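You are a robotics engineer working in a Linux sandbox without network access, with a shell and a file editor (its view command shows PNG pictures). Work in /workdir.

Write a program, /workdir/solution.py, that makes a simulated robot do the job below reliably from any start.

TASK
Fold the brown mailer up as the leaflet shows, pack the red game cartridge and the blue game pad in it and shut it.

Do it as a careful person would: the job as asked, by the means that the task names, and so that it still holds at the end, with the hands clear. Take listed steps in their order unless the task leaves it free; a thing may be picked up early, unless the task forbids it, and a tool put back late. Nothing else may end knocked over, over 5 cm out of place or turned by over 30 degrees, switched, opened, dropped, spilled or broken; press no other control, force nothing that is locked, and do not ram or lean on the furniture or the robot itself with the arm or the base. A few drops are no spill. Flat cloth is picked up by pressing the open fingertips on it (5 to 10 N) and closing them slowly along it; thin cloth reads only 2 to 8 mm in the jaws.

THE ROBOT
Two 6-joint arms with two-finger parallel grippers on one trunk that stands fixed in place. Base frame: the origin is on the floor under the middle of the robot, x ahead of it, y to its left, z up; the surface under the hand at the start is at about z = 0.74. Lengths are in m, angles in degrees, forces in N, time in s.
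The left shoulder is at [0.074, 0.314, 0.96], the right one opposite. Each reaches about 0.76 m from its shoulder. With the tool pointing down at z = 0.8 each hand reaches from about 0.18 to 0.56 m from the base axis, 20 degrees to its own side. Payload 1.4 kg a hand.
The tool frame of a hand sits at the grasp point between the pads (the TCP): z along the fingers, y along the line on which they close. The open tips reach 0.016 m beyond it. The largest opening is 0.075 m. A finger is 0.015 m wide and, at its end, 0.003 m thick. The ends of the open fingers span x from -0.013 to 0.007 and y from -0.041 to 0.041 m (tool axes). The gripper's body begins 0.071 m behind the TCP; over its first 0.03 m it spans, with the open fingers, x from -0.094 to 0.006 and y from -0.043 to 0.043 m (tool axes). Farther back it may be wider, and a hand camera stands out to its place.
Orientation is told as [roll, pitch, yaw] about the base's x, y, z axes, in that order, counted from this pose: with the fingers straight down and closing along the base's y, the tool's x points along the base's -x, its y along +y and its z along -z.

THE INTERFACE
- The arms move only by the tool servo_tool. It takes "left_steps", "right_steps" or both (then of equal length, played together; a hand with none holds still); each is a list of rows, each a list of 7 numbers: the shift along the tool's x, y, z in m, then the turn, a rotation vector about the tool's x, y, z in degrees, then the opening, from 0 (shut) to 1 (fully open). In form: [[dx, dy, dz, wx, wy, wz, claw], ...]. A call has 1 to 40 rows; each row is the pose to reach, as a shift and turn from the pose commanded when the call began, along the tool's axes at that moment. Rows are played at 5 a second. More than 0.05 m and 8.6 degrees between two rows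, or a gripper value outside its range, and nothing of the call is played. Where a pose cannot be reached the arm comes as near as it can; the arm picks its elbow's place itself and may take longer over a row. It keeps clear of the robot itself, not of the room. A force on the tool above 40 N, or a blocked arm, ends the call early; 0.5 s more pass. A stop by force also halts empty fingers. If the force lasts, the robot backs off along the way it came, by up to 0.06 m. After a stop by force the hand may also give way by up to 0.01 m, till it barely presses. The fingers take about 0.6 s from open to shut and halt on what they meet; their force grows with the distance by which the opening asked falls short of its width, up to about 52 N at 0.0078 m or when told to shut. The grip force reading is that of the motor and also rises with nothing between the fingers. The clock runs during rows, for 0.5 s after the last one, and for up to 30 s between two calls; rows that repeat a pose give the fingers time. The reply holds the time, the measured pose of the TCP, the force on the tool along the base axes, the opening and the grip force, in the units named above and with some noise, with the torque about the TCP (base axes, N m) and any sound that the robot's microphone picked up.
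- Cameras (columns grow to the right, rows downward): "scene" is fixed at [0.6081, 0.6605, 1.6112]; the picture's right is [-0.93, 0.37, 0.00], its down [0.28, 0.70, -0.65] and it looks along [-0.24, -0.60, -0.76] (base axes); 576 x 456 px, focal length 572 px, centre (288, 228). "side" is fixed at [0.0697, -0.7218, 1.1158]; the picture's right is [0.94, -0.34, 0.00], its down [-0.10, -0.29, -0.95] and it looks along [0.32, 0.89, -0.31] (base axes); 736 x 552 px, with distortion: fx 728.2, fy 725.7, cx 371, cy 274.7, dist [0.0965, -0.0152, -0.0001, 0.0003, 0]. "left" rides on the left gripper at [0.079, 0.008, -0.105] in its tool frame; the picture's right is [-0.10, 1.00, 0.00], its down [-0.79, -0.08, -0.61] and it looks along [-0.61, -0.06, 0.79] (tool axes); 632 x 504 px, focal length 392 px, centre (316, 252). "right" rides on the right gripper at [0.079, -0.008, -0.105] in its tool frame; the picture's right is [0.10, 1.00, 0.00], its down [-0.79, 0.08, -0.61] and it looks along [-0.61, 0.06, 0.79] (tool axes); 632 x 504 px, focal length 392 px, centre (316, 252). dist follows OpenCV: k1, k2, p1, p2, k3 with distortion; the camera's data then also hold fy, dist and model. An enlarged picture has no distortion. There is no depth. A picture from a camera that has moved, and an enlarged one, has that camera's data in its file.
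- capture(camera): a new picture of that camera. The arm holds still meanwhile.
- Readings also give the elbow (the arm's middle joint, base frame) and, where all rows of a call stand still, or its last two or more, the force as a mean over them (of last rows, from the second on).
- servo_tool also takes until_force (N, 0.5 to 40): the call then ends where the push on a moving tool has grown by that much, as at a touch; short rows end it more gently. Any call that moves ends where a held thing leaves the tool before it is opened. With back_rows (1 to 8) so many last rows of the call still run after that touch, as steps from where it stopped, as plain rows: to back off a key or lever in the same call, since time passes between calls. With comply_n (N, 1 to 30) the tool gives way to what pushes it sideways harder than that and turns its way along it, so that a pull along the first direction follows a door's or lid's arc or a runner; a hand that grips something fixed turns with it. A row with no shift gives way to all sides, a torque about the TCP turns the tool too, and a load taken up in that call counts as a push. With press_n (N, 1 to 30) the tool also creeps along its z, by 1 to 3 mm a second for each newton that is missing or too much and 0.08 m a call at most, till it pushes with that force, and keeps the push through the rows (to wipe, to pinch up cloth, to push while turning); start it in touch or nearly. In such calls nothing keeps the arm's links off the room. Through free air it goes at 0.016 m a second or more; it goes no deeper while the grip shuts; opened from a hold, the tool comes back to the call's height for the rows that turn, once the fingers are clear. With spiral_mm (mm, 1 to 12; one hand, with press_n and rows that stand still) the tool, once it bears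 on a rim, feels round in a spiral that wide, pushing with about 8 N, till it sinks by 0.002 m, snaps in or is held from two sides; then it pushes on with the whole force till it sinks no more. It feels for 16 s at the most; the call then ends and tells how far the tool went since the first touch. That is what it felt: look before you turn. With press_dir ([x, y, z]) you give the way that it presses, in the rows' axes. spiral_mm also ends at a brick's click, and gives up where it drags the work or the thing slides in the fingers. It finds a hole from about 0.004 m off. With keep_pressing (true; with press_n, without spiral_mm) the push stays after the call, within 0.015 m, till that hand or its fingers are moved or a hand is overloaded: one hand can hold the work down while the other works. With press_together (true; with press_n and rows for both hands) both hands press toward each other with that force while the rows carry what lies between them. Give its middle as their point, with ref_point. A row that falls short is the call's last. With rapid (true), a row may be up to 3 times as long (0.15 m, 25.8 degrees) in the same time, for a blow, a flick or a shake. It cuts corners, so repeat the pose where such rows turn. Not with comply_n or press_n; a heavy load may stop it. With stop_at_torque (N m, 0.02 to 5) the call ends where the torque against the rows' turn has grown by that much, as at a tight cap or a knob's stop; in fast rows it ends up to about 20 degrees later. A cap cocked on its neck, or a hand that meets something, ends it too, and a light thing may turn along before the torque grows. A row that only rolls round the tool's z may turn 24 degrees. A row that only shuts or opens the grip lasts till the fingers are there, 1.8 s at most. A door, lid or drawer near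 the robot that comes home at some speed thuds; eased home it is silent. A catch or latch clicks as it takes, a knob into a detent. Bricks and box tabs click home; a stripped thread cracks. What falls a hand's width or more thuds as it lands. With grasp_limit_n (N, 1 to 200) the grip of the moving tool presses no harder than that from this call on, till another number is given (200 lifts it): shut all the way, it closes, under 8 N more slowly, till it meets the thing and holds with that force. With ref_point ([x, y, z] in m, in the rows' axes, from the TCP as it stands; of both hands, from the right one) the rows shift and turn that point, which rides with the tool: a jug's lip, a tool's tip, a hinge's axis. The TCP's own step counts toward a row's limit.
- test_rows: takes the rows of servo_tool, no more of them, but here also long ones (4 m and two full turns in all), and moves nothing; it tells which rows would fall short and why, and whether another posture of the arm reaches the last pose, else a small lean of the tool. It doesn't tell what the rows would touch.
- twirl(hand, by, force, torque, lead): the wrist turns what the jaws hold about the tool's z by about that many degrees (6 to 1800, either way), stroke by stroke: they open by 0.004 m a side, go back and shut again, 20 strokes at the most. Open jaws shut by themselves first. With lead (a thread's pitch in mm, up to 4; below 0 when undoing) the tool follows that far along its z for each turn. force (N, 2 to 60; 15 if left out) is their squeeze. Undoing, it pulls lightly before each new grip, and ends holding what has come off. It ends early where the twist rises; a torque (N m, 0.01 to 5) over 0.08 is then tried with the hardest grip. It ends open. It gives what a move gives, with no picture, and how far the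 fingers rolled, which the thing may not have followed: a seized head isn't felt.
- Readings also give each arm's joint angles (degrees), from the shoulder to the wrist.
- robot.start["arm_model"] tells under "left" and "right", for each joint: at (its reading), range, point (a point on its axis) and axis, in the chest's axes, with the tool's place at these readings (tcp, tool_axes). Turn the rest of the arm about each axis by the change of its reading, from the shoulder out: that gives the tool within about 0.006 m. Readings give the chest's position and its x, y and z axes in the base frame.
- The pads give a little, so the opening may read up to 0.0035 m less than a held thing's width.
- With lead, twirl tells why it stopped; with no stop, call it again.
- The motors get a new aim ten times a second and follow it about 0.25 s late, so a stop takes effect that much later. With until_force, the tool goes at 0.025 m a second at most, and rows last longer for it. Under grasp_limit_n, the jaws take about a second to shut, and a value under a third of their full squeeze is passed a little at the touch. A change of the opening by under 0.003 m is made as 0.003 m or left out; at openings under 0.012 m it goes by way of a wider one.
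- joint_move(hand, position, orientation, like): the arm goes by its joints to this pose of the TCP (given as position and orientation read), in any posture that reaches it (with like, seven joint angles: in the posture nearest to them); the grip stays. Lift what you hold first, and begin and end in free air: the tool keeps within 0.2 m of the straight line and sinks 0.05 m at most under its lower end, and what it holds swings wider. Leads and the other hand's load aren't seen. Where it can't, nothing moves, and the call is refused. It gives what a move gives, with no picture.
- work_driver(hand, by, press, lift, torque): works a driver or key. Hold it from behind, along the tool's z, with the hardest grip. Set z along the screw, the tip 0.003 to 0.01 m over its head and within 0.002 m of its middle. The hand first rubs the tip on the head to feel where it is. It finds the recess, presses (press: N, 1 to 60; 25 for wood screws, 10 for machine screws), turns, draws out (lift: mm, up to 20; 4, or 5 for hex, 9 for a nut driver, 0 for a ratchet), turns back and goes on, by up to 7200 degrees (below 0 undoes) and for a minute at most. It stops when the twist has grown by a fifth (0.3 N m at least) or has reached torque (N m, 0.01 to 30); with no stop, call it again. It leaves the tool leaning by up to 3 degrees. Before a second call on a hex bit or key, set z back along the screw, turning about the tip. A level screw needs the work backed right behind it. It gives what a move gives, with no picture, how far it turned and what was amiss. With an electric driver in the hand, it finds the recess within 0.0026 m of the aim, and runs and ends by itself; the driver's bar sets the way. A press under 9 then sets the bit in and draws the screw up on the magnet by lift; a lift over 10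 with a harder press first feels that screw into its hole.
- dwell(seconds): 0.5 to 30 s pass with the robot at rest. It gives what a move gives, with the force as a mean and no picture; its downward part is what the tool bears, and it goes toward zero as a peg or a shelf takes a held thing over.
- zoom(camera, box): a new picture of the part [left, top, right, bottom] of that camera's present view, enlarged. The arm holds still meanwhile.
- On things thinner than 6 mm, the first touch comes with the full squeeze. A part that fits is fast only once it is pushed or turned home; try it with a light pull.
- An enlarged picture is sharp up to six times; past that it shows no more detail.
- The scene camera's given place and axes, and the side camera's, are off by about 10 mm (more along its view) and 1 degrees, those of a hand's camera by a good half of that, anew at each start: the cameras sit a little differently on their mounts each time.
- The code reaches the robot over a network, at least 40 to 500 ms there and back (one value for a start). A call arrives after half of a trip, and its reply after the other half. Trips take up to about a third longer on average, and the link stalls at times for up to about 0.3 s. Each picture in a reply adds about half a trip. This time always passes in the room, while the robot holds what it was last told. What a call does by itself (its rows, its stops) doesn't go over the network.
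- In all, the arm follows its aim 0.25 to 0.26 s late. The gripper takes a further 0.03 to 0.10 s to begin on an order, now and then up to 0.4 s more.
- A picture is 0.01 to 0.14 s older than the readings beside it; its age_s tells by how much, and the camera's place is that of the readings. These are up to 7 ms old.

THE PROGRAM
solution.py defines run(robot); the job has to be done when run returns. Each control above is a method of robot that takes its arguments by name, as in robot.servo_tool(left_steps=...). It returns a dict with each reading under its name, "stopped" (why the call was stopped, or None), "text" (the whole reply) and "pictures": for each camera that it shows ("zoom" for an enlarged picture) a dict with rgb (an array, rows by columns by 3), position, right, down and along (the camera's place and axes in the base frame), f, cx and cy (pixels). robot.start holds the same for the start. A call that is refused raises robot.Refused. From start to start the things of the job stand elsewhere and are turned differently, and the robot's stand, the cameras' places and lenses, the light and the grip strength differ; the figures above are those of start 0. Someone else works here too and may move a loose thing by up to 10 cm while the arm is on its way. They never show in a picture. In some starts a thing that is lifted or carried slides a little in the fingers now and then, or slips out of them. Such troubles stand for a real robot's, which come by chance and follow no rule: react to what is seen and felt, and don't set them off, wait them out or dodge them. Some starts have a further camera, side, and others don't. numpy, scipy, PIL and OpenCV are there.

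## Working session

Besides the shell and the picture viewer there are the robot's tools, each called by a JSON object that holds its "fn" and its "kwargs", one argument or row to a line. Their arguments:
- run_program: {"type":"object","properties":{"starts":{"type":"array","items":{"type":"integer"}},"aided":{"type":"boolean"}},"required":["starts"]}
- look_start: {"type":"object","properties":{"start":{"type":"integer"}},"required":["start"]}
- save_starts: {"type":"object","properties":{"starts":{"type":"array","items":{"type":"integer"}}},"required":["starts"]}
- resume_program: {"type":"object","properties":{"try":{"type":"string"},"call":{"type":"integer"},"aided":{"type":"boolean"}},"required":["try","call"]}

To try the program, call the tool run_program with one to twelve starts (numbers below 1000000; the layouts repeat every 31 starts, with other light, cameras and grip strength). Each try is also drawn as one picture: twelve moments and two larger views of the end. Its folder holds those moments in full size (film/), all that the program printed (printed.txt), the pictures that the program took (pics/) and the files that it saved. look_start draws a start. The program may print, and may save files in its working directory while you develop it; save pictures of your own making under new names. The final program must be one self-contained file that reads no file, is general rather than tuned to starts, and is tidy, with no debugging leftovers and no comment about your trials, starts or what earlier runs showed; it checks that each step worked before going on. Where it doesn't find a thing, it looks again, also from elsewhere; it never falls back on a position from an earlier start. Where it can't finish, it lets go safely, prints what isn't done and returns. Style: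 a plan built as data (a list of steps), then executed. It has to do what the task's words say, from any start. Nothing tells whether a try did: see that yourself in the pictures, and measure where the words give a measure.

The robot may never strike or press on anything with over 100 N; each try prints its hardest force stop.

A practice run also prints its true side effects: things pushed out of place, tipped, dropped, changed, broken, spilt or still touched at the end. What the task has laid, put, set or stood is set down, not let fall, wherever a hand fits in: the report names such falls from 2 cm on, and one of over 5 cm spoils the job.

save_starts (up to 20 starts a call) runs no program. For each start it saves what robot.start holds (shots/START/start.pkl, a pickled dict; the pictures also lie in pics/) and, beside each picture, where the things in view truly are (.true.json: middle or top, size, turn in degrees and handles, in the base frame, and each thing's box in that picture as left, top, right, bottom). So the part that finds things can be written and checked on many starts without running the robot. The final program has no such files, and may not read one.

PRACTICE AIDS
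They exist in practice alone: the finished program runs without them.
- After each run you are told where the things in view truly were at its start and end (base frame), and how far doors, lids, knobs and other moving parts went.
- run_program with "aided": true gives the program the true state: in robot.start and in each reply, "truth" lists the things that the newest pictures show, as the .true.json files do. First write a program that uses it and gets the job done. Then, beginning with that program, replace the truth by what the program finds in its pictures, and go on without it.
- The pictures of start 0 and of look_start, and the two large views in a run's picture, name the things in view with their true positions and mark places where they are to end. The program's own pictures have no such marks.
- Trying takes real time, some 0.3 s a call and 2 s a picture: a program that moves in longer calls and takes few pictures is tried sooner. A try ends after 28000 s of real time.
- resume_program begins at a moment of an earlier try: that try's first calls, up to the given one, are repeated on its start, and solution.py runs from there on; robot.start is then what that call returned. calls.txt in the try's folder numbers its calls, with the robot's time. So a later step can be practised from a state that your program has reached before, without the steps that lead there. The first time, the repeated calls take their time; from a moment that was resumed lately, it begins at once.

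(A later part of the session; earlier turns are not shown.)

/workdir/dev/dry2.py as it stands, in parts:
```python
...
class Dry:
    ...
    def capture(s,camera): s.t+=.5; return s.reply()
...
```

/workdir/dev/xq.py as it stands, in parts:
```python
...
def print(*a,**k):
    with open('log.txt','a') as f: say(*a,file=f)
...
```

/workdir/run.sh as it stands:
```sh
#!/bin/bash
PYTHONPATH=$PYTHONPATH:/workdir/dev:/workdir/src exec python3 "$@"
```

```bash
cd /workdir && cat > solution.py <<'EOF'
def run(robot):
    r=robot.start
    print({k:v for k,v in r.items() if k.startswith('right_')})
    for cam in ('scene','right','left'):
        r=robot.capture(camera=cam)
        print(cam,[(t['name'][13:],t.get('now')) if 'now' in t else (t['name'],t.get('centre'),t.get('yaw'),t.get('tilt')) for t in r.get('truth',[])])
    print(r['text'][:1500])
EOF
ls runs/076_start191/pics | sed -n 1,200p | grep png | tr '\n' ' '
```

```text
000_left.png 000_right.png 000_scene.png 000_side.png 005_left.png 007_right.png 011_scene.png 013_left.png 016_left.png 018_left.png 022_right.png 025_right.png 027_scene.png 030_left.png 032_left.png 043_left.png 045_left.png 048_left.png 062_left.png 064_scene.png 066_right.png 068_right.png 083_right.png 090_left.png 101_left.png 110_left.png 121_left.png 127_left.png 130_left.png 135_right.png 154_right.png 157_right.png 163_left.png 165_left.png 186_left.png 191_right.png 203_right.png 207_left.png 211_right.png 224_right.png 229_right.png 237_right.png 242_left.png 246_left.png 260_left.png 262_left.png 269_right.png 271_right.png 281_right.png 289_left.png 298_right.png 309_right.png 311_right.png 314_right.png 366_right.png 369_right.png 371_right.png 378_right.png 380_right.png 383_right.png 385_right.png 389_left.png 397_left.png 404_left.png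 410_right.png 412_right.png 414_right.png 416_right.png 467_right.png 469_right.png 471_right.png 473_right.png 481_scene.png 483_right.png 485_right.png 487_right.png 489_right.png 491_right.png 494_right.png 496_right.png 498_right.png 505_left.png 513_left.png 517_left.png 524_right.png 527_right.png 572_right.png 575_right.png 577_right.png 579_right.png 581_right.png 590_right.png 592_right.png 594_right.png 596_right.png 600_left.png 603_left.png 611_left.png 616_left.png 622_right.png 
```

{"fn": "resume_program", "kwargs": {
  "try": "076_start191",
  "call": 278,
  "aided": true
}}

```text
start 191: the program ran to its end; ended at 607 s after 3 calls; force stops 0; side effects: post box back is still touched; post box left dust is still touched; post box left back ear is still touched; post box right side is still touched; post box right inner is still touched; picture: runs/078_start191/film.png
truly, at the start (base frame, m): brown mailer middle [0.294, -0.028, 0.741], turned -103.0 degrees; red game cartridge middle [0.41, 0.248, 0.748], turned -61.0 degrees; brown mailer inside top [0.298, -0.029, 0.743], turned -103.0 degrees; blue game pad middle [0.48, -0.279, 0.748], turned -91.0 degrees; brown mailer left outer wall middle [0.319, 0.082, 0.741], turned to -0.0 degrees (shut 90.0, open 0.0); brown mailer right back ear middle [0.346, -0.144, 0.741], turned to 0.0 degrees (shut 90.0, open 0.0); brown mailer left wall top middle [0.327, 0.113, 0.741], turned to -0.0 degrees (shut 90.0, open 0.0); brown mailer left inner wall middle [0.334, 0.144, 0.741], turned to -0.0 degrees (shut 90.0, open 0.0); brown mailer right lid wing middle [0.424, -0.153, 0.741], turned to 0.0 degrees (shut 90.0, open 0.0); brown mailer left front ear middle [0.242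, 0.088, 0.741], turned to -0.0 degrees (shut 90.0, open 0.0); brown mailer left back ear middle [0.391, 0.054, 0.741], turned to 0.0 degrees (shut 90.0, open 0.0); brown mailer right wall top middle [0.262, -0.169, 0.741], turned to -0.0 degrees (shut 90.0, open 0.0); brown mailer right inner wall middle [0.255, -0.2, 0.741], turned to -0.0 degrees (shut 90.0, open 0.0); brown mailer right outer wall middle [0.269, -0.138, 0.741], turned to -0.0 degrees (shut 90.0, open 0.0); brown mailer front wall middle [0.219, -0.011, 0.741], turned to 0.0 degrees (shut 90.0, open 0.0); brown mailer back wall middle [0.371, -0.045, 0.741], turned to -0.0 degrees (shut 90.0, open 0.0)
truly, at the end (base frame, m): brown mailer middle [0.407, 0.026, 0.741], turned -82.0 degrees; red game cartridge middle [0.448, 0.361, 0.748], turned -87.0 degrees; brown mailer inside top [0.411, 0.026, 0.743], turned -82.0 degrees; blue game pad middle [0.489, -0.331, 0.748], turned -86.0 degrees; brown mailer right front ear middle [0.386, -0.058, 0.772], turned to 89.8 degrees (shut 90.0, open 0.0); brown mailer right wall top middle [0.418, -0.053, 0.801], turned to 70.3 degrees (shut 90.0, open 0.0); brown mailer right inner wall middle [0.416, -0.034, 0.779], turned to 74.8 degrees (shut 90.0, open 0.0); brown mailer right outer wall middle [0.419, -0.057, 0.771], turned to 90.3 degrees (shut 90.0, open 0.0); brown mailer left back ear middle [0.441, 0.133, 0.769], turned to 0.6 degrees (shut 90.0, open 0.0); brown mailer left lid wing middle [0.446, 0.126, 0.847], turned to 0.9 degrees (shut 90.0, open 0.0); brown mailer right back ear middle [0.447, -0.049, 0.77], turned to 89.7 degrees (shut 90.0, open 0.0); brown mailer front wall middle [0.353, 0.018, 0.77], turned to 80.1 degrees (shut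 90.0, open 0.0); brown mailer left outer wall middle [0.39, 0.137, 0.742], turned to 0.9 degrees (shut 90.0, open 0.0); brown mailer back wall middle [0.456, 0.033, 0.771], turned to 87.4 degrees (shut 90.0, open 0.0); brown mailer lid middle [0.46, 0.034, 0.847], turned to -0.3 degrees (shut 90.0, open 0.0); brown mailer right lid wing middle [0.474, -0.058, 0.847], turned to 0.6 degrees (shut 90.0, open 0.0)
truly, parts that move: brown mailer left outer wall turns from 90 (shut) to 0 (open) degrees: -0 at the start, -0 to 8.4 on the way, 0.9 at the end; brown mailer right back ear turns from 90 (shut) to 0 (open) degrees: 0 at the start, 0 to 142 on the way, 89.7 at the end; brown mailer left wall top turns from 90 (shut) to 0 (open) degrees: -0 at the start, -0 to 6.3 on the way, 1.3 at the end; brown mailer left inner wall turns from 90 (shut) to 0 (open) degrees: -0 at the start, -0 to 0.6 on the way, 0.6 at the end; brown mailer right lid wing turns from 90 (shut) to 0 (open) degrees: 0 at the start, 0 to 0.7 on the way, 0.6 at the end; brown mailer left front ear turns from 90 (shut) to 0 (open) degrees: -0 at the start, -50.3 to -0 on the way, -18 at the end; brown mailer left back ear turns from 90 (shut) to 0 (open) degrees: 0 at the start, -11.1 to 1.1 on the way, 0.6 at the end; brown mailer right wall top turns from 90 (shut) to 0 (open) degrees: -0 at the start, -0 to 70.3 on the way, 70.3 at the end
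{'right_position': [0.3874, -0.0321, 0.8067], 'right_orientation': [6.7, -32.4, 4.4], 'right_contact_force': [-1.5, 0.1, 1.9], 'right_ft_torque': [0.03, 0.0, 0.02], 'right_opening': 0.0275, 'right_gripper_force': 1.4, 'right_joint angles': [41.4, 26.9, 0.0, 116.9, 5.6, 103.1, 31.5], 'right_elbow': [0.1651, -0.208, 1.195]}
scene [('brown mailer', [0.407, 0.026, 0.741], -82.0, 0), ('red game cartridge', [0.448, 0.361, 0.748], -87.0, 0), ('brown mailer inside', None, -82.0, None), ('blue game pad', [0.489, -0.331, 0.748], -86.0, 0), ('right wall top', 70.3), ('right inner wall', 74.8), ('right outer wall', 90.3), ('left back ear', 0.6), ('left lid wing', 0.9), ('right back ear', 89.8), ('front wall', 80.0), ('left outer wall', 0.9), ('back wall', 87.4), ('lid', -0.3), ('right lid wing', 0.6), ('left wall top', 1.3)]
right [('brown mailer', [0.407, 0.026, 0.741], -82.0, 0), ('red game cartridge', [0.448, 0.361, 0.748], -87.0, 0), ('brown mailer inside', None, -82.0, None), ('blue game pad', [0.489, -0.331, 0.748], -86.0, 0), ('right front ear', 89.8), ('right wall top', 70.3), ('right inner wall', 74.8), ('right outer wall', 90.3), ('left back ear', 0.6), ('left lid wing', 0.9), ('right back ear', 89.7), ('front wall', 80.1), ('left outer wall', 0.9), ('back wall', 87.4), ('lid', -0.3), ('right lid wing', 0.6)]
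left [('brown mailer', [0.407, 0.026, 0.741], -82.0, 0), ('red game cartridge', [0.448, 0.361, 0.748], -87.0, 0), ('brown mailer inside', None, -82.0, None), ('blue game pad', [0.489, -0.331, 0.748], -86.0, 0), ('right front ear', 89.8), ('right wall top', 70.3), ('right inner wall', 74.8), ('right outer wall', 90.3), ('left back ear', 0.6), ('left lid wing', 0.9), ('right back ear', 89.7), ('front wall', 80.1), ('left outer wall', 0.9), ('back wall', 87.4), ('lid', -0.3), ('right lid wing', 0.6)]
taken
```

```bash
cd /workdir; grep -h -B7 -A14 "curled" runs/077_start191/log.txt | cut -c1-200 | head -80; ls runs/078_start191/pics | tail
```

```text
  see#289 r q0.92 d[-0.4 -2.3  0.7] e[ -8.4 -25.5  -2.5]
  shifted
  see#292 r q0.95 d[ 0.4 -0.4  0. ] e[ -8.  -25.9  -2.5]
  #293 tipped r153 b11 y-0 Fr-0.1 Ft-0.3 op0.0 | Loutwal 3.1 Lwaltop 6.1 y 28 til 10
  #295 lifted r99 b28 y1 Fr-0.3 Ft0.7 op0.0 | Loutwal 0.9 Lwaltop 1.3 Rwaltop 9.4 Rinnwal 8.5 Routwal 23.3 y 27 yaw -84 til 0
  #296 sweep 62 r99 b61 y2 Fr-0.1 Ft0.9 op0.0 | Rbacear 85 Rwaltop 7.9 Rinnwal 6.8 Routwal 55.6 Rfroear 85.2 Lwin 1
  #297 sweep 92 r99 b91 y-0 Fr-0.4 Ft0.9 op0.0 | Rbacear 89 Rwaltop 6.5 Rinnwal 5.6 Routwal 86.9 Rfroear 89 x 402
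  #298 curled r41 b111 y2 Fr-4.3 Ft2.3 op28.6 | Rwaltop 98.6 Rinnwal 38.4 Routwal 90.1 fro 87.8
  #304 slide 7 0 z18 g5.1 op14.6 | Rwaltop 73.7 Rinnwal 98.8
  #305 slide 7 11 z15 g6.0 op14.6 | 
  #306 slide 7 18 z9 g6.8 op15.0 | Rinnwal 100
  #309 slide 200 0 z16 g31.8 op8.7 | Rinnwal 107.2
  #310 slide 200 11 z16 g30.7 op8.7 | 
  #311 slide 200 18 z15 g31.7 op8.7 | Rinnwal 106.3
  #314 slide 7 0 z18 g28.0 op8.8 | Rwaltop 77.6 Rinnwal 102.8 y 26
  #315 slide 7 11 z17 g28.7 op8.8 | 
  #316 slide 7 18 z16 g28.4 op8.8 | 
  #319 slide 200 0 z19 g9.3 op9.4 | Rwaltop 79.2 Rinnwal 101.2
   TEXT 320 ['heard: click']
  #320 slide 200 11 z18 g8.9 op9.4 | Rwaltop 80.5 Rinnwal 99.9
  #323 up op22.3 | Rinnwal 98.8
  #326 pressed op0.0 | Rwaltop 82.8 Rinnwal 96.5
326_scene.json
326_scene.png
327_right.json
327_right.png
328_left.json
328_left.png
```

{"fn": "resume_program", "kwargs": {
  "try": "076_start191",
  "call": 285,
  "aided": true
}}

```text
start 191: the program ran to its end; ended at 621 s after 3 calls; force stops 0; side effects: post box back is still touched; post box left dust is still touched; post box left back ear is still touched; post box right side is still touched; post box right inner is still touched; picture: runs/079_start191/film.png
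truly, at the start (base frame, m): brown mailer middle [0.294, -0.028, 0.741], turned -103.0 degrees; red game cartridge middle [0.41, 0.248, 0.748], turned -61.0 degrees; brown mailer inside top [0.298, -0.029, 0.743], turned -103.0 degrees; blue game pad middle [0.48, -0.279, 0.748], turned -91.0 degrees; brown mailer left outer wall middle [0.319, 0.082, 0.741], turned to -0.0 degrees (shut 90.0, open 0.0); brown mailer right back ear middle [0.346, -0.144, 0.741], turned to 0.0 degrees (shut 90.0, open 0.0); brown mailer left wall top middle [0.327, 0.113, 0.741], turned to -0.0 degrees (shut 90.0, open 0.0); brown mailer left inner wall middle [0.334, 0.144, 0.741], turned to -0.0 degrees (shut 90.0, open 0.0); brown mailer right lid wing middle [0.424, -0.153, 0.741], turned to 0.0 degrees (shut 90.0, open 0.0); brown mailer left front ear middle [0.242, 0.088, 0.741], turned to -0.0 degrees (shut 90.0, open 0.0); brown mailer left back ear middle [0.391, 0.054, 0.741], turned to 0.0 degrees (shut 90.0, open 0.0); brown mailer right wall top middle [0.262, -0.169, 0.741], turned to -0.0 degrees (shut 90.0, open 0.0); brown mailer right inner wall middle [0.255, -0.2, 0.741], turned to -0.0 degrees (shut 90.0, open 0.0); brown mailer right outer wall middle [0.269, -0.138, 0.741], turned to -0.0 degrees (shut 90.0, open 0.0); brown mailer front wall middle [0.219, -0.011, 0.741], turned to 0.0 degrees (shut 90.0, open 0.0); brown mailer back wall middle [0.371, -0.045, 0.741], turned to -0.0 degrees (shut 90.0, open 0.0)
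truly, at the end (base frame, m): brown mailer middle [0.407, 0.026, 0.741], turned -82.0 degrees; red game cartridge middle [0.448, 0.361, 0.748], turned -87.0 degrees; brown mailer inside top [0.411, 0.026, 0.743], turned -82.0 degrees; blue game pad middle [0.489, -0.331, 0.748], turned -86.0 degrees; brown mailer right front ear middle [0.386, -0.058, 0.772], turned to 89.5 degrees (shut 90.0, open 0.0); brown mailer right inner wall middle [0.418, -0.05, 0.774], turned to 110.9 degrees (shut 90.0, open 0.0); brown mailer right outer wall middle [0.419, -0.057, 0.771], turned to 90.0 degrees (shut 90.0, open 0.0); brown mailer right wall top middle [0.418, -0.053, 0.801], turned to 69.2 degrees (shut 90.0, open 0.0); brown mailer left back ear middle [0.441, 0.133, 0.769], turned to 0.7 degrees (shut 90.0, open 0.0); brown mailer left lid wing middle [0.446, 0.125, 0.847], turned to 0.9 degrees (shut 90.0, open 0.0); brown mailer right back ear middle [0.447, -0.049, 0.77], turned to 89.5 degrees (shut 90.0, open 0.0); brown mailer left outer wall middle [0.39, 0.137, 0.742], turned to 0.9 degrees (shut 90.0, open 0.0); brown mailer back wall middle [0.456, 0.033, 0.771], turned to 87.5 degrees (shut 90.0, open 0.0); brown mailer front wall middle [0.353, 0.018, 0.77], turned to 80.4 degrees (shut 90.0, open 0.0); brown mailer lid middle [0.46, 0.034, 0.847], turned to -0.3 degrees (shut 90.0, open 0.0); brown mailer left wall top middle [0.386, 0.169, 0.743], turned to 1.3 degrees (shut 90.0, open 0.0)
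truly, parts that move: brown mailer left outer wall turns from 90 (shut) to 0 (open) degrees: -0 at the start, -0 to 0.9 on the way, 0.9 at the end; brown mailer right back ear turns from 90 (shut) to 0 (open) degrees: 0 at the start, 0 to 89.8 on the way, 89.5 at the end; brown mailer left wall top turns from 90 (shut) to 0 (open) degrees: -0 at the start, -0 to 1.3 on the way, 1.3 at the end; brown mailer left inner wall turns from 90 (shut) to 0 (open) degrees: -0 at the start, -0 to -0 on the way, -0 at the end; brown mailer right lid wing turns from 90 (shut) to 0 (open) degrees: 0 at the start, 0 to 0.6 on the way, 0.6 at the end; brown mailer left front ear turns from 90 (shut) to 0 (open) degrees: -0 at the start, -0 to -0 on the way, -0 at the end; brown mailer left back ear turns from 90 (shut) to 0 (open) degrees: 0 at the start, 0 to 0.7 on the way, 0.7 at the end; brown mailer right wall top turns from 90 (shut) to 0 (open) degrees: -0 at the start, -0 to 70.3 on the way, 69.2 at the end
{'right_position': [0.3876, -0.0424, 0.7851], 'right_orientation': [6.3, -29.3, 4.6], 'right_contact_force': [-0.2, 1.2, 12.3], 'right_mean force': [-0.43, 0.88, 11.62], 'right_ft_torque': [-0.02, -0.14, -0.06], 'right_opening': 0.0087, 'right_gripper_force': 34.8, 'right_joint angles': [39.5, 30.1, 0.0, 116.8, 5.1, 100.9, 30.5], 'right_elbow': [0.178, -0.2031, 1.1878]}
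scene [('brown mailer', [0.407, 0.026, 0.741], -82.0, 0), ('red game cartridge', [0.448, 0.361, 0.748], -87.0, 0), ('brown mailer inside', None, -82.0, None), ('blue game pad', [0.489, -0.331, 0.748], -86.0, 0), ('right front ear', 89.5), ('right inner wall', 110.9), ('right outer wall', 90.0), ('right wall top', 69.2), ('left back ear', 0.7), ('left lid wing', 0.9), ('right back ear', 89.5), ('left outer wall', 0.9), ('back wall', 87.5), ('front wall', 80.4), ('lid', -0.3), ('left wall top', 1.3)]
right [('brown mailer', [0.407, 0.026, 0.741], -82.0, 0), ('red game cartridge', [0.448, 0.361, 0.748], -87.0, 0), ('brown mailer inside', None, -82.0, None), ('blue game pad', [0.489, -0.331, 0.748], -86.0, 0), ('right front ear', 89.5), ('right inner wall', 110.9), ('right outer wall', 90.0), ('right wall top', 69.2), ('left back ear', 0.7), ('left lid wing', 0.9), ('right back ear', 89.5), ('left outer wall', 0.9), ('back wall', 87.5), ('front wall', 80.4), ('lid', -0.3), ('left wall top', 1.3)]
left [('brown mailer', [0.407, 0.026, 0.741], -82.0, 0), ('red game cartridge', [0.448, 0.361, 0.748], -87.0, 0), ('brown mailer inside', None, -82.0, None), ('blue game pad', [0.489, -0.331, 0.748], -86.0, 0), ('right front ear', 89.5), ('right inner wall', 110.9), ('right outer wall', 90.0), ('right wall top', 69.2), ('left back ear', 0.7), ('left lid wing', 0.9), ('right back ear', 89.5), ('left outer wall', 0.9), ('back wall', 87.5), ('front wall', 80.4), ('lid', -0.3), ('left wall top', 1.3)]
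taken
```

```bash
cd /workdir && for f in runs/0[67]*/log.txt; do a=$(grep -E "^== (6|9|10|11) " $f | sed -E 's/^== ([0-9]+).* (fro [0-9]+\??).*/\1:\2/' | tr '\n' ' '); c=$(grep -m1 curled $f | cut -d'|' -f2); [ -n "$a" ] && echo "$f $a | $c"; done | cut -c1-220
```

```text
runs/062_start114/log.txt 6:fro 90 9:fro 89 10:fro 90 11:fro 89?  |  Rinnwal 44.3 Rwaltop 98.9 Routwal 89.9 fro 88.4
runs/062_start117/log.txt 6:fro 91 9:fro 90 10:fro 90 11:fro 89?  |  Routwal 90.1 Rwaltop 99.2 Rinnwal 48.2 Rfroear 89.6
runs/062_start120/log.txt 6:fro 90 9:fro 90 10:fro 89 11:fro 89?  |  fro 88.4 Routwal 89.7 Rwaltop 98.7 Rinnwal 43.7 x 397 yaw -87
runs/062_start124/log.txt 6:fro 91 9:fro 90 10:fro 90 11:fro 89?  |  Rinnwal 46.9 Rwaltop 98.9 Routwal 90 yaw -87
runs/062_start125/log.txt 6:fro 90 9:fro 90 10:fro 89 11:fro 89?  |  Routwal 90.3 Rwaltop 99.4 Rinnwal 41.1 yaw -85
runs/062_start126/log.txt 6:fro 91 9:fro 90 10:fro 90 11:fro 89?  |  Rinnwal 45.7 Rwaltop 98.6 Routwal 89.7
runs/062_start128/log.txt 6:fro 90 9:fro 89 10:fro 89 11:fro 89?  |  Rinnwal 47.9 Rwaltop 96.6 Routwal 88.5
runs/062_start135/log.txt 6:fro 90 9:fro 90 10:fro 89 11:fro 89?  |  Rinnwal 40 Rwaltop 99.5 Routwal 90.3 fro 88.9
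runs/062_start141/log.txt 6:fro 90 9:fro 90 10:fro 89 11:fro 89?  |  Rinnwal 44.2 Rwaltop 99.4 Routwal 90.4 Rfroear 90 x 396
runs/062_start143/log.txt 6:fro 90 9:fro 89 10:fro 89 11:fro 89?  |  Rbacear 90 Rfroear 90 Routwal 90.4 Rwaltop 99.5 Rinnwal 41
runs/062_start144/log.txt 6:fro 90 9:fro 90 10:fro 89 11:fro 89?  |  Routwal 89.6 Rinnwal 43.7 Rwaltop 98.8 x 408 yaw -84 til 0
runs/077_start191/log.txt 6:fro 91 9:fro 91 10:fro 89 11:fro 89?  |  Rwaltop 98.6 Rinnwal 38.4 Routwal 90.1 fro 87.8
runs/077_start192/log.txt 6:fro 90  | 
runs/077_start197/log.txt 6:fro 90 9:fro 90 10:fro 89 11:fro 89?  |  Rinnwal 41.2 Rbacear 90 Rwaltop 99.5 Rfroear 90
```

```bash
cd /workdir && cat dev/mont.py; sed -n 1,80p src/b_model.py
```

```text
import sys,glob
from PIL import Image, ImageDraw
def mont(files,out,cols=3,W=480,crop=None):
    ims=[Image.open(f).convert('RGB') for f in files]
    if crop: ims=[im.crop(crop) for im in ims]
    H=max(int(W*im.height/im.width) for im in ims)
    M=Image.new('RGB',(W*cols,H*((len(ims)+cols-1)//cols)))
    for i,(im,f) in enumerate(zip(ims,files)):
        t=im.resize((W,int(W*im.height/im.width)),Image.LANCZOS); ImageDraw.Draw(t).text((3,3),f.split('/')[-1][:-4],fill=(255,255,0))
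        M.paste(t,((i%cols)*W,(i//cols)*H))
    M.save(out)
if __name__=='__main__':
    mont(sys.argv[3:],'/workdir/pics/m.png',int(sys.argv[1]),int(sys.argv[2]))
from a_geom import *

# ---------------------------------------------------------------- the mailer
# Mailer frame: origin under the middle of the base, x to the right, y toward the lid, z up.
# A panel is (parent, point on its crease, axis about which it folds in, outline on the flat blank).

CARD = 2.8


def _arc(x, y, radius, start, end):
    return [(x + radius * cos(a), y + radius * sin(a)) for a in np.linspace(start, end, 6)]


def _panels():
    panels = {
        "base": (None, (0, 0), (0, 0), [(-83.3, -49), (83.3, -49), (83.3, 49), (-83.3, 49)]),
        "front": ("base", (0, -49), (-1, 0),
                  [(80, -49), (-80, -49), (-80, -107), *_arc(0, -107, 11, 180, 0), (80, -107)]),
        "back": ("base", (0, 49), (1, 0), [(-80, 49), (80, 49), (80, 107), (-80, 107)]),
        "lid": ("back", (0, 107), (1, 0), [(-72, 107), (72, 107), (72, 201.4), (-72, 201.4)]),
        "flap": ("lid", (0, 201.4), (1, 0),
                 [(-67.5, 201.4), (67.5, 201.4), *_arc(45.5, 231, 22, 0, 90), *_arc(-45.5, 231, 22, 90, 180)])}
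    ear = [(80, 52), (121, 52), (124.5, 56), (124.5, 88.5), (100, 103.5), (80, 105)]
    right_half = {
        "back ear": ("back", 80, ear),
        "front ear": ("front", 80, [(x, -y) for x, y in ear[::-1]]),
        "outer wall": ("base", 83.3, [(83.3, -50), (141.3, -50), (141.3, 50), (83.3, 50)]),
        "wall top": ("outer wall", 141.3, [(141.3, -46), (148, -46), (148, 46), (141.3, 46)]),
        "inner wall": ("wall top", 148, [(148, -46), (202.5, -43), (202.5, -9), (204.6, -9),
                                         (204.6, 9), (202.5, 9), (202.5, 43), (148, 46)]),
        "wing": ("lid", 72, [(72, 109.6), (79.2, 110.4), (90.4, 115.4), (100.5, 123.5), (111.6, 135.6),
                             (120.5, 149.8), (120.5, 177.3), (72, 194.5)])}
    for sign, side in ((1, "right "), (-1, "left ")):
        for name, (parent, crease, outline) in right_half.items():
            panels[side + name] = (parent if parent in panels else side + parent, (sign * crease, 0), (0, -sign),
                                   [(sign * x, y) for x, y in outline[::sign]])
    return panels


PANELS = _panels()
PANEL = {name: i for i, name in enumerate(PANELS)}
CREASES = list(PANELS)[1:]
SLOTS = [[(s * 74.5, -10.5), (s * 74.5, 10.5), (s * 79, 10.5), (s * 79, -10.5)][::s] for s in (1, -1)]


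def panel_frames(angles):
    """For each panel, the pose that takes its place on the flat blank (mid-plane) into the mailer frame."""
    frames = [shift(z=CARD / 2)]
    for (parent, (x, y), axis, _), angle in zip(list(PANELS.values())[1:], angles):
        fold = spin(abs(axis[1]), angle * sum(axis))
        fold[:3, 3] = (x, y, 0) - fold[:3, :3] @ (x, y, 0)
        frames.append(frames[PANEL[parent]] @ fold)
    return np.array(frames)


def carried_by(crease):
    """Numbers of the panels that a crease turns."""
    return [PANEL[crease]] + [i for name, panel in PANELS.items() if panel[0] == crease for i in carried_by(name)]


def _panel_map():
    image = np.full((800, 880), -1, np.int8)
    for name, (*_, outline) in PANELS.items():
        cv2.fillPoly(image, [np.round((np.array(outline) + (220, 120)) * 32).astype(np.int32)], PANEL[name], shift=4)
    return image


PANEL_MAP = _panel_map()


def panel_at(points):
    """Number of the panel at points of the flat blank, or -1."""
    u = np.clip((points[..., 0] + 220.25) * 2, 0, 879).astype(int)
    v = np.clip((points[..., 1] + 120.25) * 2, 0, 799).astype(int)
    return PANEL_MAP[v, u]


def _rims(spacing=4.0):
    """Points along the panels' edges on both faces: panel, point, outward direction and neighbouring panel."""
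    rows = []
```

```bash
cd /workdir && ls runs/076_start191/pics | grep png | wc -l; sed -n 200,272p runs/076_start191/calls.txt | awk '{printf "%s:%s:%s ", $1,$2,$4}'; echo; ls runs/078_start191/pics | grep png | tr '\n' ' '; ./run.sh dev/mont.py 3 560 runs/076_start191/pics/{281_right,289_left,298_right,309_right,311_right,314_right}.png runs/078_start191/pics/32[678]*.png
```

```text
104
200:427.1:capture 201:431.3:servo_tool 202:436.5:servo_tool 203:437.6:servo_tool 204:437.9:capture 205:439.7:servo_tool 206:440.8:servo_tool 207:441.9:servo_tool 208:442.2:capture 209:445.0:servo_tool 210:446.1:servo_tool 211:447.3:servo_tool 212:449.2:servo_tool 213:453.6:servo_tool 214:460.3:dwell 215:463.7:servo_tool 216:464.6:servo_tool 217:466.4:servo_tool 218:467.8:servo_tool 219:477.2:servo_tool 220:481.1:servo_tool 221:481.4:capture 222:484.6:servo_tool 223:484.8:capture 224:487.3:servo_tool 225:489.1:servo_tool 226:491.0:servo_tool 227:495.1:servo_tool 228:496.2:servo_tool 229:496.4:capture 230:498.3:servo_tool 231:498.5:capture 232:500.9:servo_tool 233:502.6:servo_tool 234:504.2:servo_tool 235:505.8:servo_tool 236:507.1:servo_tool 237:511.8:dwell 238:514.2:servo_tool 239:516.9:servo_tool 240:517.1:capture 241:522.7:servo_tool 242:523.8:servo_tool 243:525.5:servo_tool 244:526.9:servo_tool 245:540.0:servo_tool 246:541.2:servo_tool 247:541.4:capture 248:543.7:servo_tool 249:544.8:servo_tool 250:546.0:servo_tool 251:547.7:servo_tool 252:550.0:servo_tool 253:553.5:servo_tool 254:554.6:servo_tool 255:555.8:servo_tool 256:556.0:capture 257:558.1:servo_tool 258:559.9:servo_tool 259:561.5:servo_tool 260:563.2:servo_tool 261:564.6:servo_tool 262:565.9:servo_tool 263:570.7:dwell 264:573.0:servo_tool 265:575.8:servo_tool 266:576.0:capture 267:580.4:servo_tool 268:580.7:capture 269:582.6:servo_tool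 270:583.8:servo_tool 271:584.0:capture 272:587.4:servo_tool 
326_scene.png 327_right.png 328_left.png 
```

View /workdir/pics/m.png

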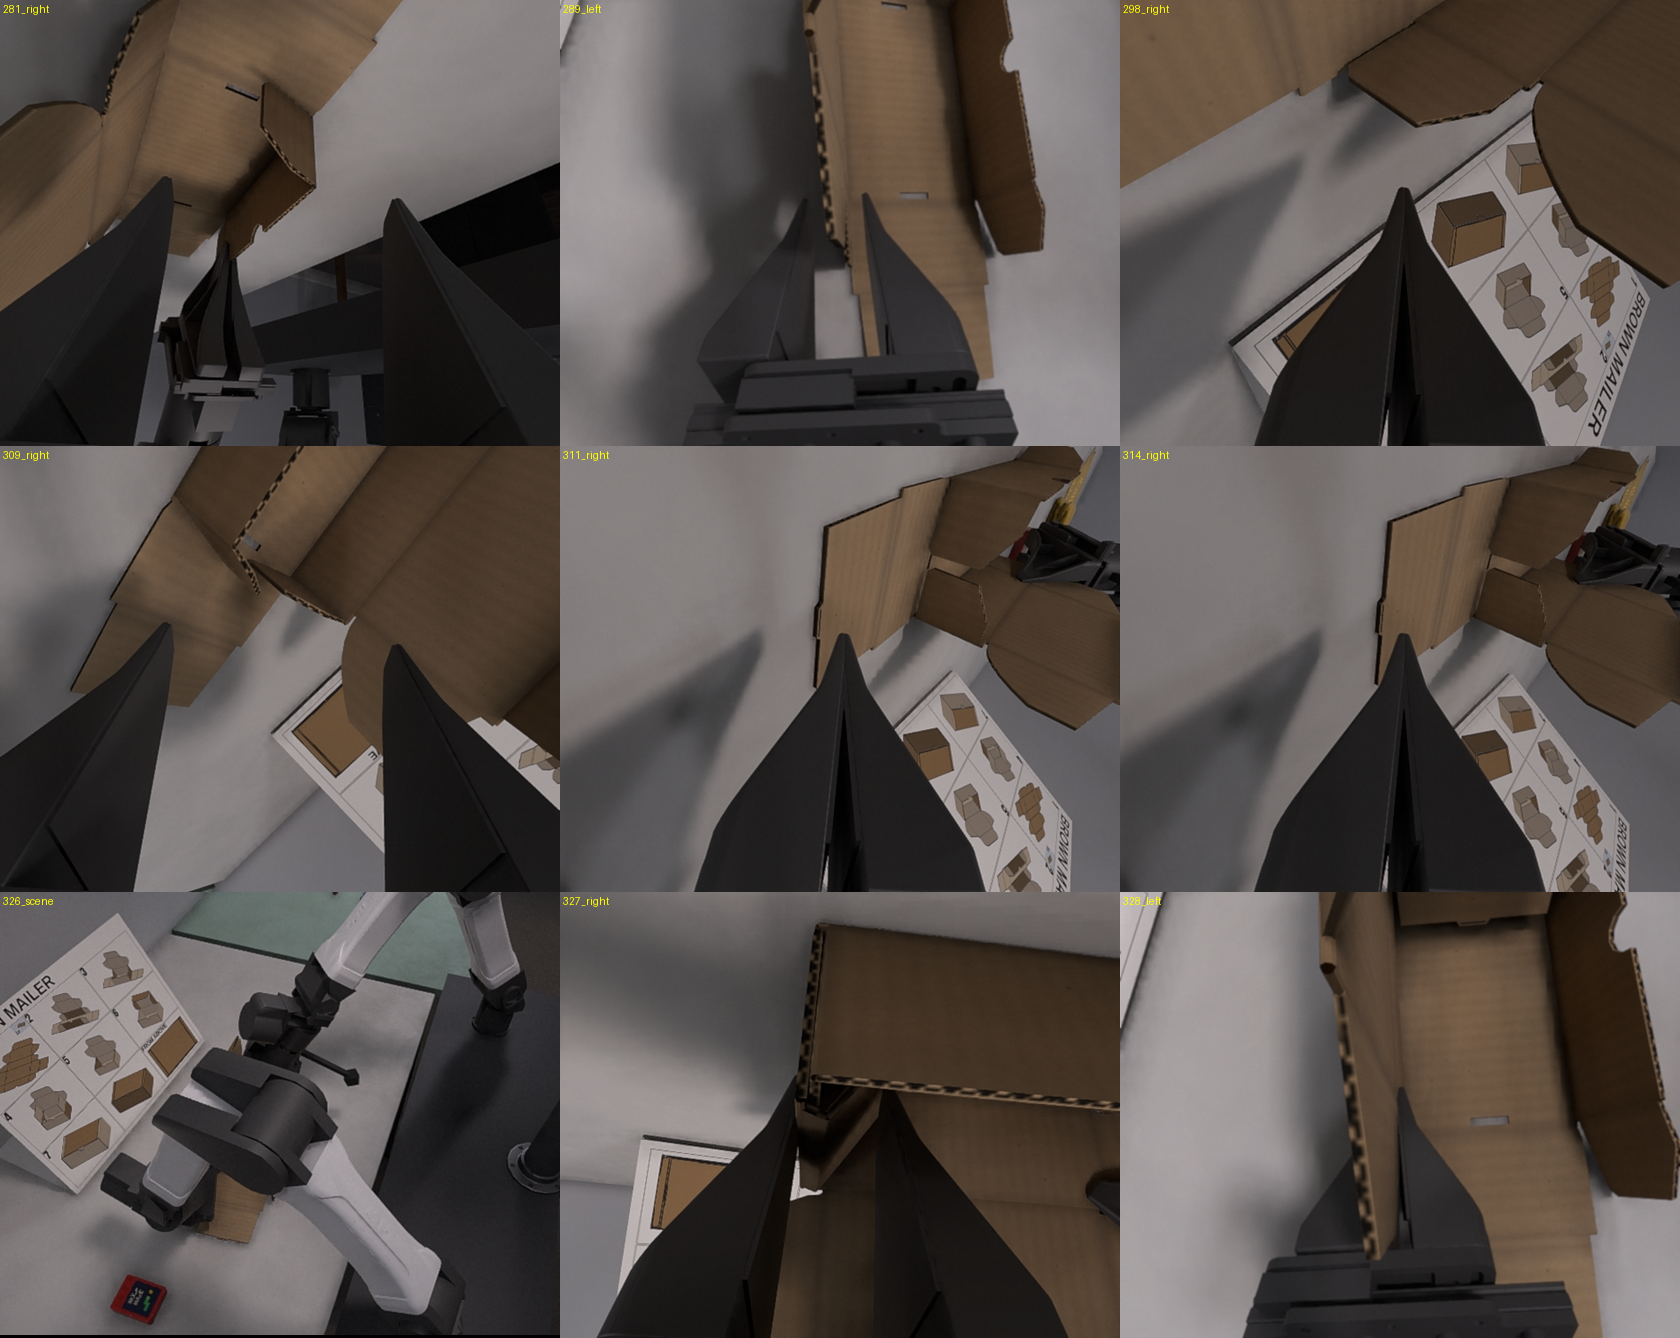

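```bash
cd /workdir; grep -n dwell runs/076_start191/calls.txt | head; sed -n 118,204p runs/076_start191/calls.txt | awk '{printf "%s:%s:%s ", $1,$2,substr($4,1,3)}'; echo; sed -n 1,200p src/f_job.py
```

```text
120:120 234.0 s dwell
149:149 289.6 s dwell
163:163 331.5 s dwell
183:183 383.2 s dwell
214:214 460.3 s dwell
237:237 511.8 s dwell
263:263 570.7 s dwell
118:231.4:ser 119:232.7:ser 120:234.0:dwe 121:236.7:ser 122:238.5:ser 123:239.8:ser 124:245.2:ser 125:247.4:ser 126:247.6:cap 127:252.6:ser 128:253.7:ser 129:253.9:cap 130:255.7:ser 131:257.5:ser 132:261.1:ser 133:262.2:ser 134:262.5:cap 135:264.1:ser 136:264.3:cap 137:265.8:ser 138:269.4:ser 139:271.4:ser 140:272.5:ser 141:275.0:ser 142:277.3:ser 143:279.0:ser 144:280.4:ser 145:281.7:ser 146:283.1:ser 147:284.4:ser 148:285.8:ser 149:289.6:dwe 150:292.3:ser 151:293.9:ser 152:295.2:ser 153:299.6:ser 154:301.6:ser 155:301.9:cap 156:305.8:ser 157:310.2:ser 158:311.4:ser 159:311.6:cap 160:314.2:ser 161:316.2:ser 162:323.8:ser 163:331.5:dwe 164:336.1:ser 165:337.0:ser 166:338.5:ser 167:339.9:ser 168:344.1:ser 169:344.3:cap 170:349.4:ser 171:354.1:ser 172:355.3:ser 173:355.5:cap 174:357.2:ser 175:358.5:ser 176:361.5:ser 177:361.8:cap 178:363.7:ser 179:367.6:ser 180:370.7:ser 181:373.9:ser 182:376.4:ser 183:383.2:dwe 184:386.7:ser 185:387.9:ser 186:389.2:ser 187:393.8:ser 188:394.0:cap 189:399.1:ser 190:408.8:ser 191:410.0:ser 192:410.2:cap 193:412.6:ser 194:414.5:ser 195:419.3:ser 196:420.2:ser 197:421.8:ser 198:423.1:ser 199:426.9:ser 200:427.1:cap 201:431.3:ser 202:436.5:ser 203:437.6:ser 204:437.9:cap 
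from e_hands import *

# ---------------------------------------------------------------- the job

ALONG_PANEL = np.array([[0, 0, -1, 0], [1, 0, 0, 0], [0, -1, 0, 0], [0, 0, 0, 1.0]])


def upright(spot, yaw=0.0, lean=0.0, toward=0.0):
    """Tool with its tips at a spot, fingers down, its body leaning toward a compass direction."""
    return shift(*spot) @ spin(2, toward) @ spin(1, lean) @ spin(2, yaw - toward) @ DOWN @ shift(z=-TIP)


def standing_by(hand):
    return upright((300, 330 * SIDE[hand], TABLE + 170))


def beside(crease, x, z, slope, camera, pitch=0.0, opening=0.0):
    """Tool with its outer fingertip at (x, z) of a crease's frame and its fingers rising from there at a slope.

    The camera is on the +y or -y side of that frame, and pitch leans the hand toward the camera."""
    return (crease @ shift(x, 0, z) @ spin(1, -slope) @ ALONG_PANEL @ spin(2, 90 - 90 * camera)
            @ spin(1, -pitch) @ shift(0, -camera * opening / 2, -TIP))


def pointing(tips, back, camera):
    """Tool with its tips at a spot, its body in one direction from there and its camera about in another."""
    z = -unit(np.asarray(back, float))
    y = unit(np.cross(z, camera))
    pose = shift(*tips)
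    pose[:3, :3] = np.c_[np.cross(y, z), y, z]
    return pose @ shift(z=-TIP)


def polar(radius, angle, outside=0.0):
    """A point of a panel that is folded by an angle, or that far outside of it, in the crease's frame."""
    return radius * cos(angle) + outside * sin(angle), radius * sin(angle) - outside * cos(angle)


class Shifted(Exception):
    """The mailer is not where the step took it to be."""


class Job:
    def __init__(self, robot):
        self.robot, self.casts, self.edge = robot, {}, 165.0
        self.hold, self.worker = None, "left"
        start = robot.start
        self.belief = Belief({hand: fit_mount(start["pictures"][hand], hand, start[hand + "_opening"] * 1000) for hand in HANDS})
        self.hands = Hands(robot, self.belief)

    # ------------------------------------------------------------ places

    def panels(self, **changed):
        angles = [changed.get(crease, self.belief.angle(crease)) for crease in CREASES]
        return self.belief.mailer() @ panel_frames(angles)

    def crease(self, name, along=0.0, **changed):
        """Frame on a crease: x out along the unfolded panel, z to the inside; along is a place on the flat blank."""
        parent, (x, y), axis, _ = PANELS[name]
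        origin = (along, y) if axis[0] else (x, along)
        return self.panels(**changed)[PANEL[parent]] @ shift(*origin) @ spin(2, atan2(axis[0], -axis[1]))

    def spot(self, x, y, z=0.0):
        return place(self.belief.mailer(), (x, y, z))

    def heading(self):
        return self.belief.x[2]

    @staticmethod
    def near_side(crease):
        """Which side of a crease's frame is toward the robot."""
        return -np.sign(crease[0, 1])

    def gaps(self, hand, pose, opening, other=None, panels=None):
        """How far a hand at this pose keeps from the table, the leaflet behind it, the other arm and the mailer."""
        balls = robot_balls(hand, pose, opening)
        other = self.hands.balls(OTHER[hand]) if other is None else other
        x, y, z, radius = (balls - (self.edge + 385, 0, TABLE, 0)).T
        return np.array([(z - radius).min() - 8, (np.maximum(0.3 * z - x, abs(y) - 330) - radius).min(), ball_gap(balls, other) - 25,
                         panel_gaps(balls, self.panels() if panels is None else panels).min()])

    # ------------------------------------------------------------ travelling

    def travel(self, hand, goal, opening=None):
        """Through free air to a pose, after the other hand has made way if it is free."""
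        other = OTHER[hand]
        if not (self.hold and self.hold.hand == other):
            passing = [robot_balls(hand, pose, OPEN) for pose in self._leg(hand, self.hands.aim(hand), goal)]
            if ball_gap(np.vstack(passing), self.hands.balls(other)) < 70:
                self.go_round(other, standing_by(other))
        self.go_round(hand, goal, opening)

    def go_round(self, hand, goal, opening=None):
        """Through free air to a pose: directly if there is a way, else by the place where the hand stands by."""
        if not self._go_clear(hand, goal, opening):
            if not (self._go_clear(hand, standing_by(hand), None) and self._go_clear(hand, goal, opening)):
                raise Trouble(f"no free way for the {hand} hand")

    def _go_clear(self, hand, goal, opening):
        """Take the shortest way to a pose that keeps clear. Gives whether there is one."""
        self.hands.anchor(hand)
        ends = [Stop(self.hands.aim(hand), self.hands.grip[hand]), Stop(goal, self.hands.grip[hand] if opening is None else opening)]
        other, panels = self.hands.balls(OTHER[hand]), self.panels()
        end_gaps = [self.gaps(hand, pose, grip, other, panels) for pose, grip, _ in ends]
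        end_room = min(1, *(self.hands.room(hand, end.pose) for end in ends))

        def spare(pose, grip, _):
            need = np.minimum(*(gaps + 0.25 * norm(pose[:3, 3] - end.pose[:3, 3]) for gaps, end in zip(end_gaps, ends))).clip(max=18)
            return (self.gaps(hand, pose, grip, other, panels) - need).min() if self.hands.room(hand, pose) >= end_room else -99

        backs = [Stop(way, grip) for pose, grip, _ in ends for far in (30, 80) for way in (pose @ shift(z=-far), shift(z=far) @ pose)]
        for count, slack in ((0, 2), (40, 2), (120, 10)):
            nodes = ends + backs + [node for node in self._waypoints(hand, ends, count) if spare(*node) > -slack]
            path = self._route(hand, nodes, lambda stop: spare(*stop) > -slack)
            if path:
                self.hands.go(hand, *path, pace=35)
                return True
        return False

    @staticmethod
    def _waypoints(hand, ends, count):
        """Poses scattered over the room between and above two ends."""
        chance = np.random.default_rng(0)
        for _ in range(count):
            part = chance.uniform()
            pose = arm_frames(hand, sum(w * joints_for(hand, end.pose)[0] for w, end in zip((1 - part, part), ends)))[-1]
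            spot = ends[0].pose[:3, 3] * (1 - part) + ends[1].pose[:3, 3] * part + chance.uniform((-130, -110, 10), (60, 110, 190))
            pose = spin(2, joints_for(hand, pose)[0][0]) @ spin(1, chance.uniform(-45, 5)) @ spin(2, -joints_for(hand, pose)[0][0]) @ pose
            pose[:3, 3] = spot
            yield Stop(pose, ends[1].grip)

    def _route(self, hand, nodes, clear):
        """The shortest clear chain of legs from the first node to the second."""
        cost = np.array([[25 + norm(twist(inverse(a.pose) @ b.pose) * (1, 1, 1, 2, 2, 2)) for b in nodes] for a in nodes])
        legs = {}
        for _ in range(150):
            length, before = dijkstra(cost, indices=0, return_predecessors=True)
            if np.isinf(length[1]):
                break
            chain = [1]
            while chain[0]:
                chain.insert(0, before[chain[0]])
            for a, b in zip(chain, chain[1:]):
                if (a, b) not in legs:
                    poses = self._leg(hand, nodes[a].pose, nodes[b].pose)
                    legs[a, b] = list(map(Stop, poses, np.linspace(nodes[a].grip, nodes[b].grip, len(poses) + 1)[1:]))
                    if not all(map(clear, legs[a, b][::-1])):
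                        cost[a, b] = np.inf
                        break
            else:
                return [stop for leg in zip(chain, chain[1:]) for stop in legs[leg]]
        return None

    @staticmethod
    def _leg(hand, a, b):
        """Poses from a to b: the tips on a straight line, the hand turning as its joints would."""
        (qa, _), (qb, _) = joints_for(hand, a), joints_for(hand, b)
        count = int(np.ceil(max(norm(b[:3, 3] - a[:3, 3]) / 25, norm(twist(inverse(a) @ b)[3:]) / 6) - 1e-3))
        poses = []
        for part in np.arange(1, count + 1) / max(count, 1):
            pose = arm_frames(hand, qa + (qb - qa) * part)[-1]
            pose[:3, 3] = a[:3, 3] + (b[:3, 3] - a[:3, 3]) * part
            poses.append(pose)
        return poses[:-1] + [b]

    def stand_by(self, hand):
        if norm(twist(inverse(self.hands.aim(hand)) @ standing_by(hand))) > 25:
            self.travel(hand, standing_by(hand))

    def let_go(self):
        """End the hold on the mailer, if there is one."""
        if self.hold:
            hand, pose, _, pinch = self.hold
            self.hold = None
            self.hands.go(hand, pose, pace=25, rest=0)
            if pinch:
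                self.hands.set_grip(hand, 30)
            self.hands.go(hand, pose @ shift(z=-45), pace=20, rest=0)

    # ------------------------------------------------------------ looking

    def camera(self, hand, pose=None):
        return (self.hands.pose(hand) if pose is None else pose) @ self.belief.mounts[hand]

    def view(self, camera):
        picture, hands = self.hands.snap(camera), self.hands
        if camera in HANDS:
            pose = self.camera(camera)
            arms = (ball_mask(picture, pose, hands.balls(OTHER[camera]), 8)
                    | hand_mask(picture, self.belief.mounts[camera], hands.opening(camera)))
        else:
            pose = camera_pose(picture)
            arms = ball_mask(picture, pose, np.vstack([hands.balls(hand) for hand in HANDS]), 8)
        return View(picture, pose, self.casts.setdefault(camera, colour_cast(picture)), arms)

    def glance(self, hand, doubtful=()):
        """Take a picture from where the hand is and fit the mailer to it."""
        return self.fit(self.view(hand), hand, doubtful)

    def fit(self, view, hand, doubtful=()):
```

```bash
cd /workdir && cat > solution.py <<'EOF'
def run(robot):
    r=robot.start
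    print({k:v for k,v in r.items() if k.endswith(('position','orientation','opening','force'))})
EOF
sed -n 200,330p src/f_job.py
```

```text
    def fit(self, view, hand, doubtful=()):
        """Fit the mailer to a view; where it fits badly, see whether the mailer has been moved."""
        belief, reading = self.belief, self.hands.reading(hand)
        quality = belief.see(view, hand, reading, doubtful)
        if (quality or 0) < 0.5:
            pose = view.find_mailer(panel_frames(belief.x[ANGLES]), self.heading() + np.arange(-30, 31, 15), 0.6)
            if pose is not None and norm(pose[:2] - belief.x[:2]) < 140:
                known = belief.x.copy(), belief.cov.copy()
                belief.put(pose, 10, 4)
                moved = belief.see(view, hand, reading, doubtful)
                if (moved or 0) > 0.75:
                    return moved
                belief.x, belief.cov = known
        return quality

    def viewpoints(self, hand, target, distances=(220, 280)):
        """Poses of the tool from which its camera has a target in the free, upper part of its picture."""
        toward_base = atan2(*(arm_base(hand)[:3, 3] - target)[1::-1])
        to_tool = spin(0, -13) @ inverse(self.belief.mounts[hand])
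        for distance in distances:
            for rise, count in ((80, 6), (60, 10), (42, 12), (25, 12)):
                for bearing in toward_base + np.arange(count) * 360 / count:
                    for roll in (0, 50, -50):
                        pose = (shift(*target) @ spin(2, bearing) @ spin(1, -rise) @ shift(distance) @ spin(1, -90)
                                @ spin(2, -90 + roll) @ to_tool)
                        if self.hands.room(hand, pose) > 6:
                            yield pose

    def overlook(self, hand, target, distance=340):
        """A view of a place from as steeply above it as the arm can get."""
        for pose in self.viewpoints(hand, np.array(target), (distance,)):
            if self.gaps(hand, pose, OPEN, robot_balls(OTHER[hand], standing_by(OTHER[hand]), OPEN)).min() > 25:
                self.travel(hand, pose, OPEN)
                break
        return self.view(hand)

    def overviews(self, hands, spots):
        """Views of the table, one after the other: by the scene camera, and by the hands at spots on their side."""
        yield self.view("scene")
        for hand in hands:
            for x, y in spots:
                yield self.overlook(hand, (x, y * SIDE[hand], TABLE))
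            self.stand_by(hand)
            yield self.view("scene")

    def find_mailer(self, hand):
        """Search the table for the mailer, and make sure of it with a hand's camera."""
        self.stand_by(hand)
        self.let_go()
        self.stand_by(OTHER[hand])
        for view in self.overviews([hand, OTHER[hand]], ((420, 0), (420, 160), (560, 60))):
            pose = view.find_mailer(panel_frames(self.belief.x[ANGLES]), range(0, 360, 20))
            if pose is not None:
                known = self.belief.x[:3].copy()
                self.belief.put(pose, 20, 3)
                self.take_viewpoint(hand, (), ())
                if (self.glance(hand) or 0) > FITS:
                    return True
                self.belief.put(known, 20, 3)
        return False

    def take_viewpoint(self, hand, creases, unlike):
        """Go where the named creases, or else the mailer's place, show best; not near the places of earlier pictures."""
        wanted = [crease_index(crease) for crease in creases] or [0, 1, 2]
        panels, other = self.panels(), self.hands.balls(OTHER[hand])
        target = np.mean([place(panels[PANEL[name]], CORNERS[PANEL[name]].mean(0)) for name in creases or ["base"]], 0)
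        lens, now, best = self.robot.start["pictures"][hand], self.hands.aim(hand), []
        own = hand_mask(lens, self.belief.mounts[hand], OPEN)
        for pose in self.viewpoints(hand, target):
            camera = self.camera(hand, pose)
            if self.gaps(hand, pose, OPEN, other, panels).min() > 25 and all(norm(camera[:3, 3] - spot) > 90 for spot in unlike):
                effort = norm(joints_for(hand, pose)[0] - joints_for(hand, now)[0]) / 400
                best.append((self.belief.worth(lens, camera, own | ball_mask(lens, camera, other, 8), wanted) - effort, pose))
        if not best:
            raise Trouble("there is no place to look from")
        self.travel(hand, max(best, key=lambda view: view[0])[1], OPEN)

    def look(self, hand, creases=(), unlike=()):
        """Look at the mailer until a picture fits, doubting more each time. Gives the place of the camera."""
        unlike = list(unlike)
        for attempt in range(4):
            if attempt == 2:
                self.find_mailer(hand)
            elif attempt:
                self.belief.jostle(12, 5, 4)
            self.take_viewpoint(hand, creases, unlike)
            unlike.append(self.camera(hand)[:3, 3])
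            if (self.glance(hand, creases if attempt < 3 else CREASES) or 0) > FITS:
                return unlike[-1]
        raise Trouble("the mailer does not look as it should")

    def free_hand(self):
        return OTHER[self.hold.hand] if self.hold else self.worker

    def check(self, wanted):
        """Make sure that creases are folded to within their ranges; a doubtful picture calls for another."""
        hand, places, failed = self.free_hand(), [], False
        for _ in range(3):
            places.append(self.look(hand, list(wanted), places))
            wrong = [name for name, (least, most) in wanted.items() if not least <= self.belief.angle(name) <= most]
            if wrong and failed:
                break
            if not wrong and all(self.belief.doubt(name) < 2.4 for name in wanted):
                return
            failed = bool(wrong)
        if wrong:
            angle, carried = self.belief.angle(wrong[0]), [CREASES[panel - 1] for panel in carried_by(wrong[0])]
            if carried[1:]:
                self.look(hand, carried)
            raise Trouble(f"the {wrong[0]} stands at {angle:.0f} degrees")

    def survey(self):
        """Find the table's edge and the mailer, and learn the errors of both arms from it."""
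        edges = []
        for hand in HANDS:
            self.stand_by(hand)
        for hand in HANDS:
            self.travel(hand, upright((250, 210 * SIDE[hand], TABLE + 220)), OPEN)
            edges.append(self.view(hand).table_edge())
        self.edge = max(edges)
        if not self.find_mailer("left"):
            raise Trouble("the mailer is nowhere to be seen")
        self.look("left", unlike=[self.camera("left")[:3, 3]])
        self.stand_by("left")
        self.look("right", unlike=[self.look("right")])
        self.stand_by("right")
```

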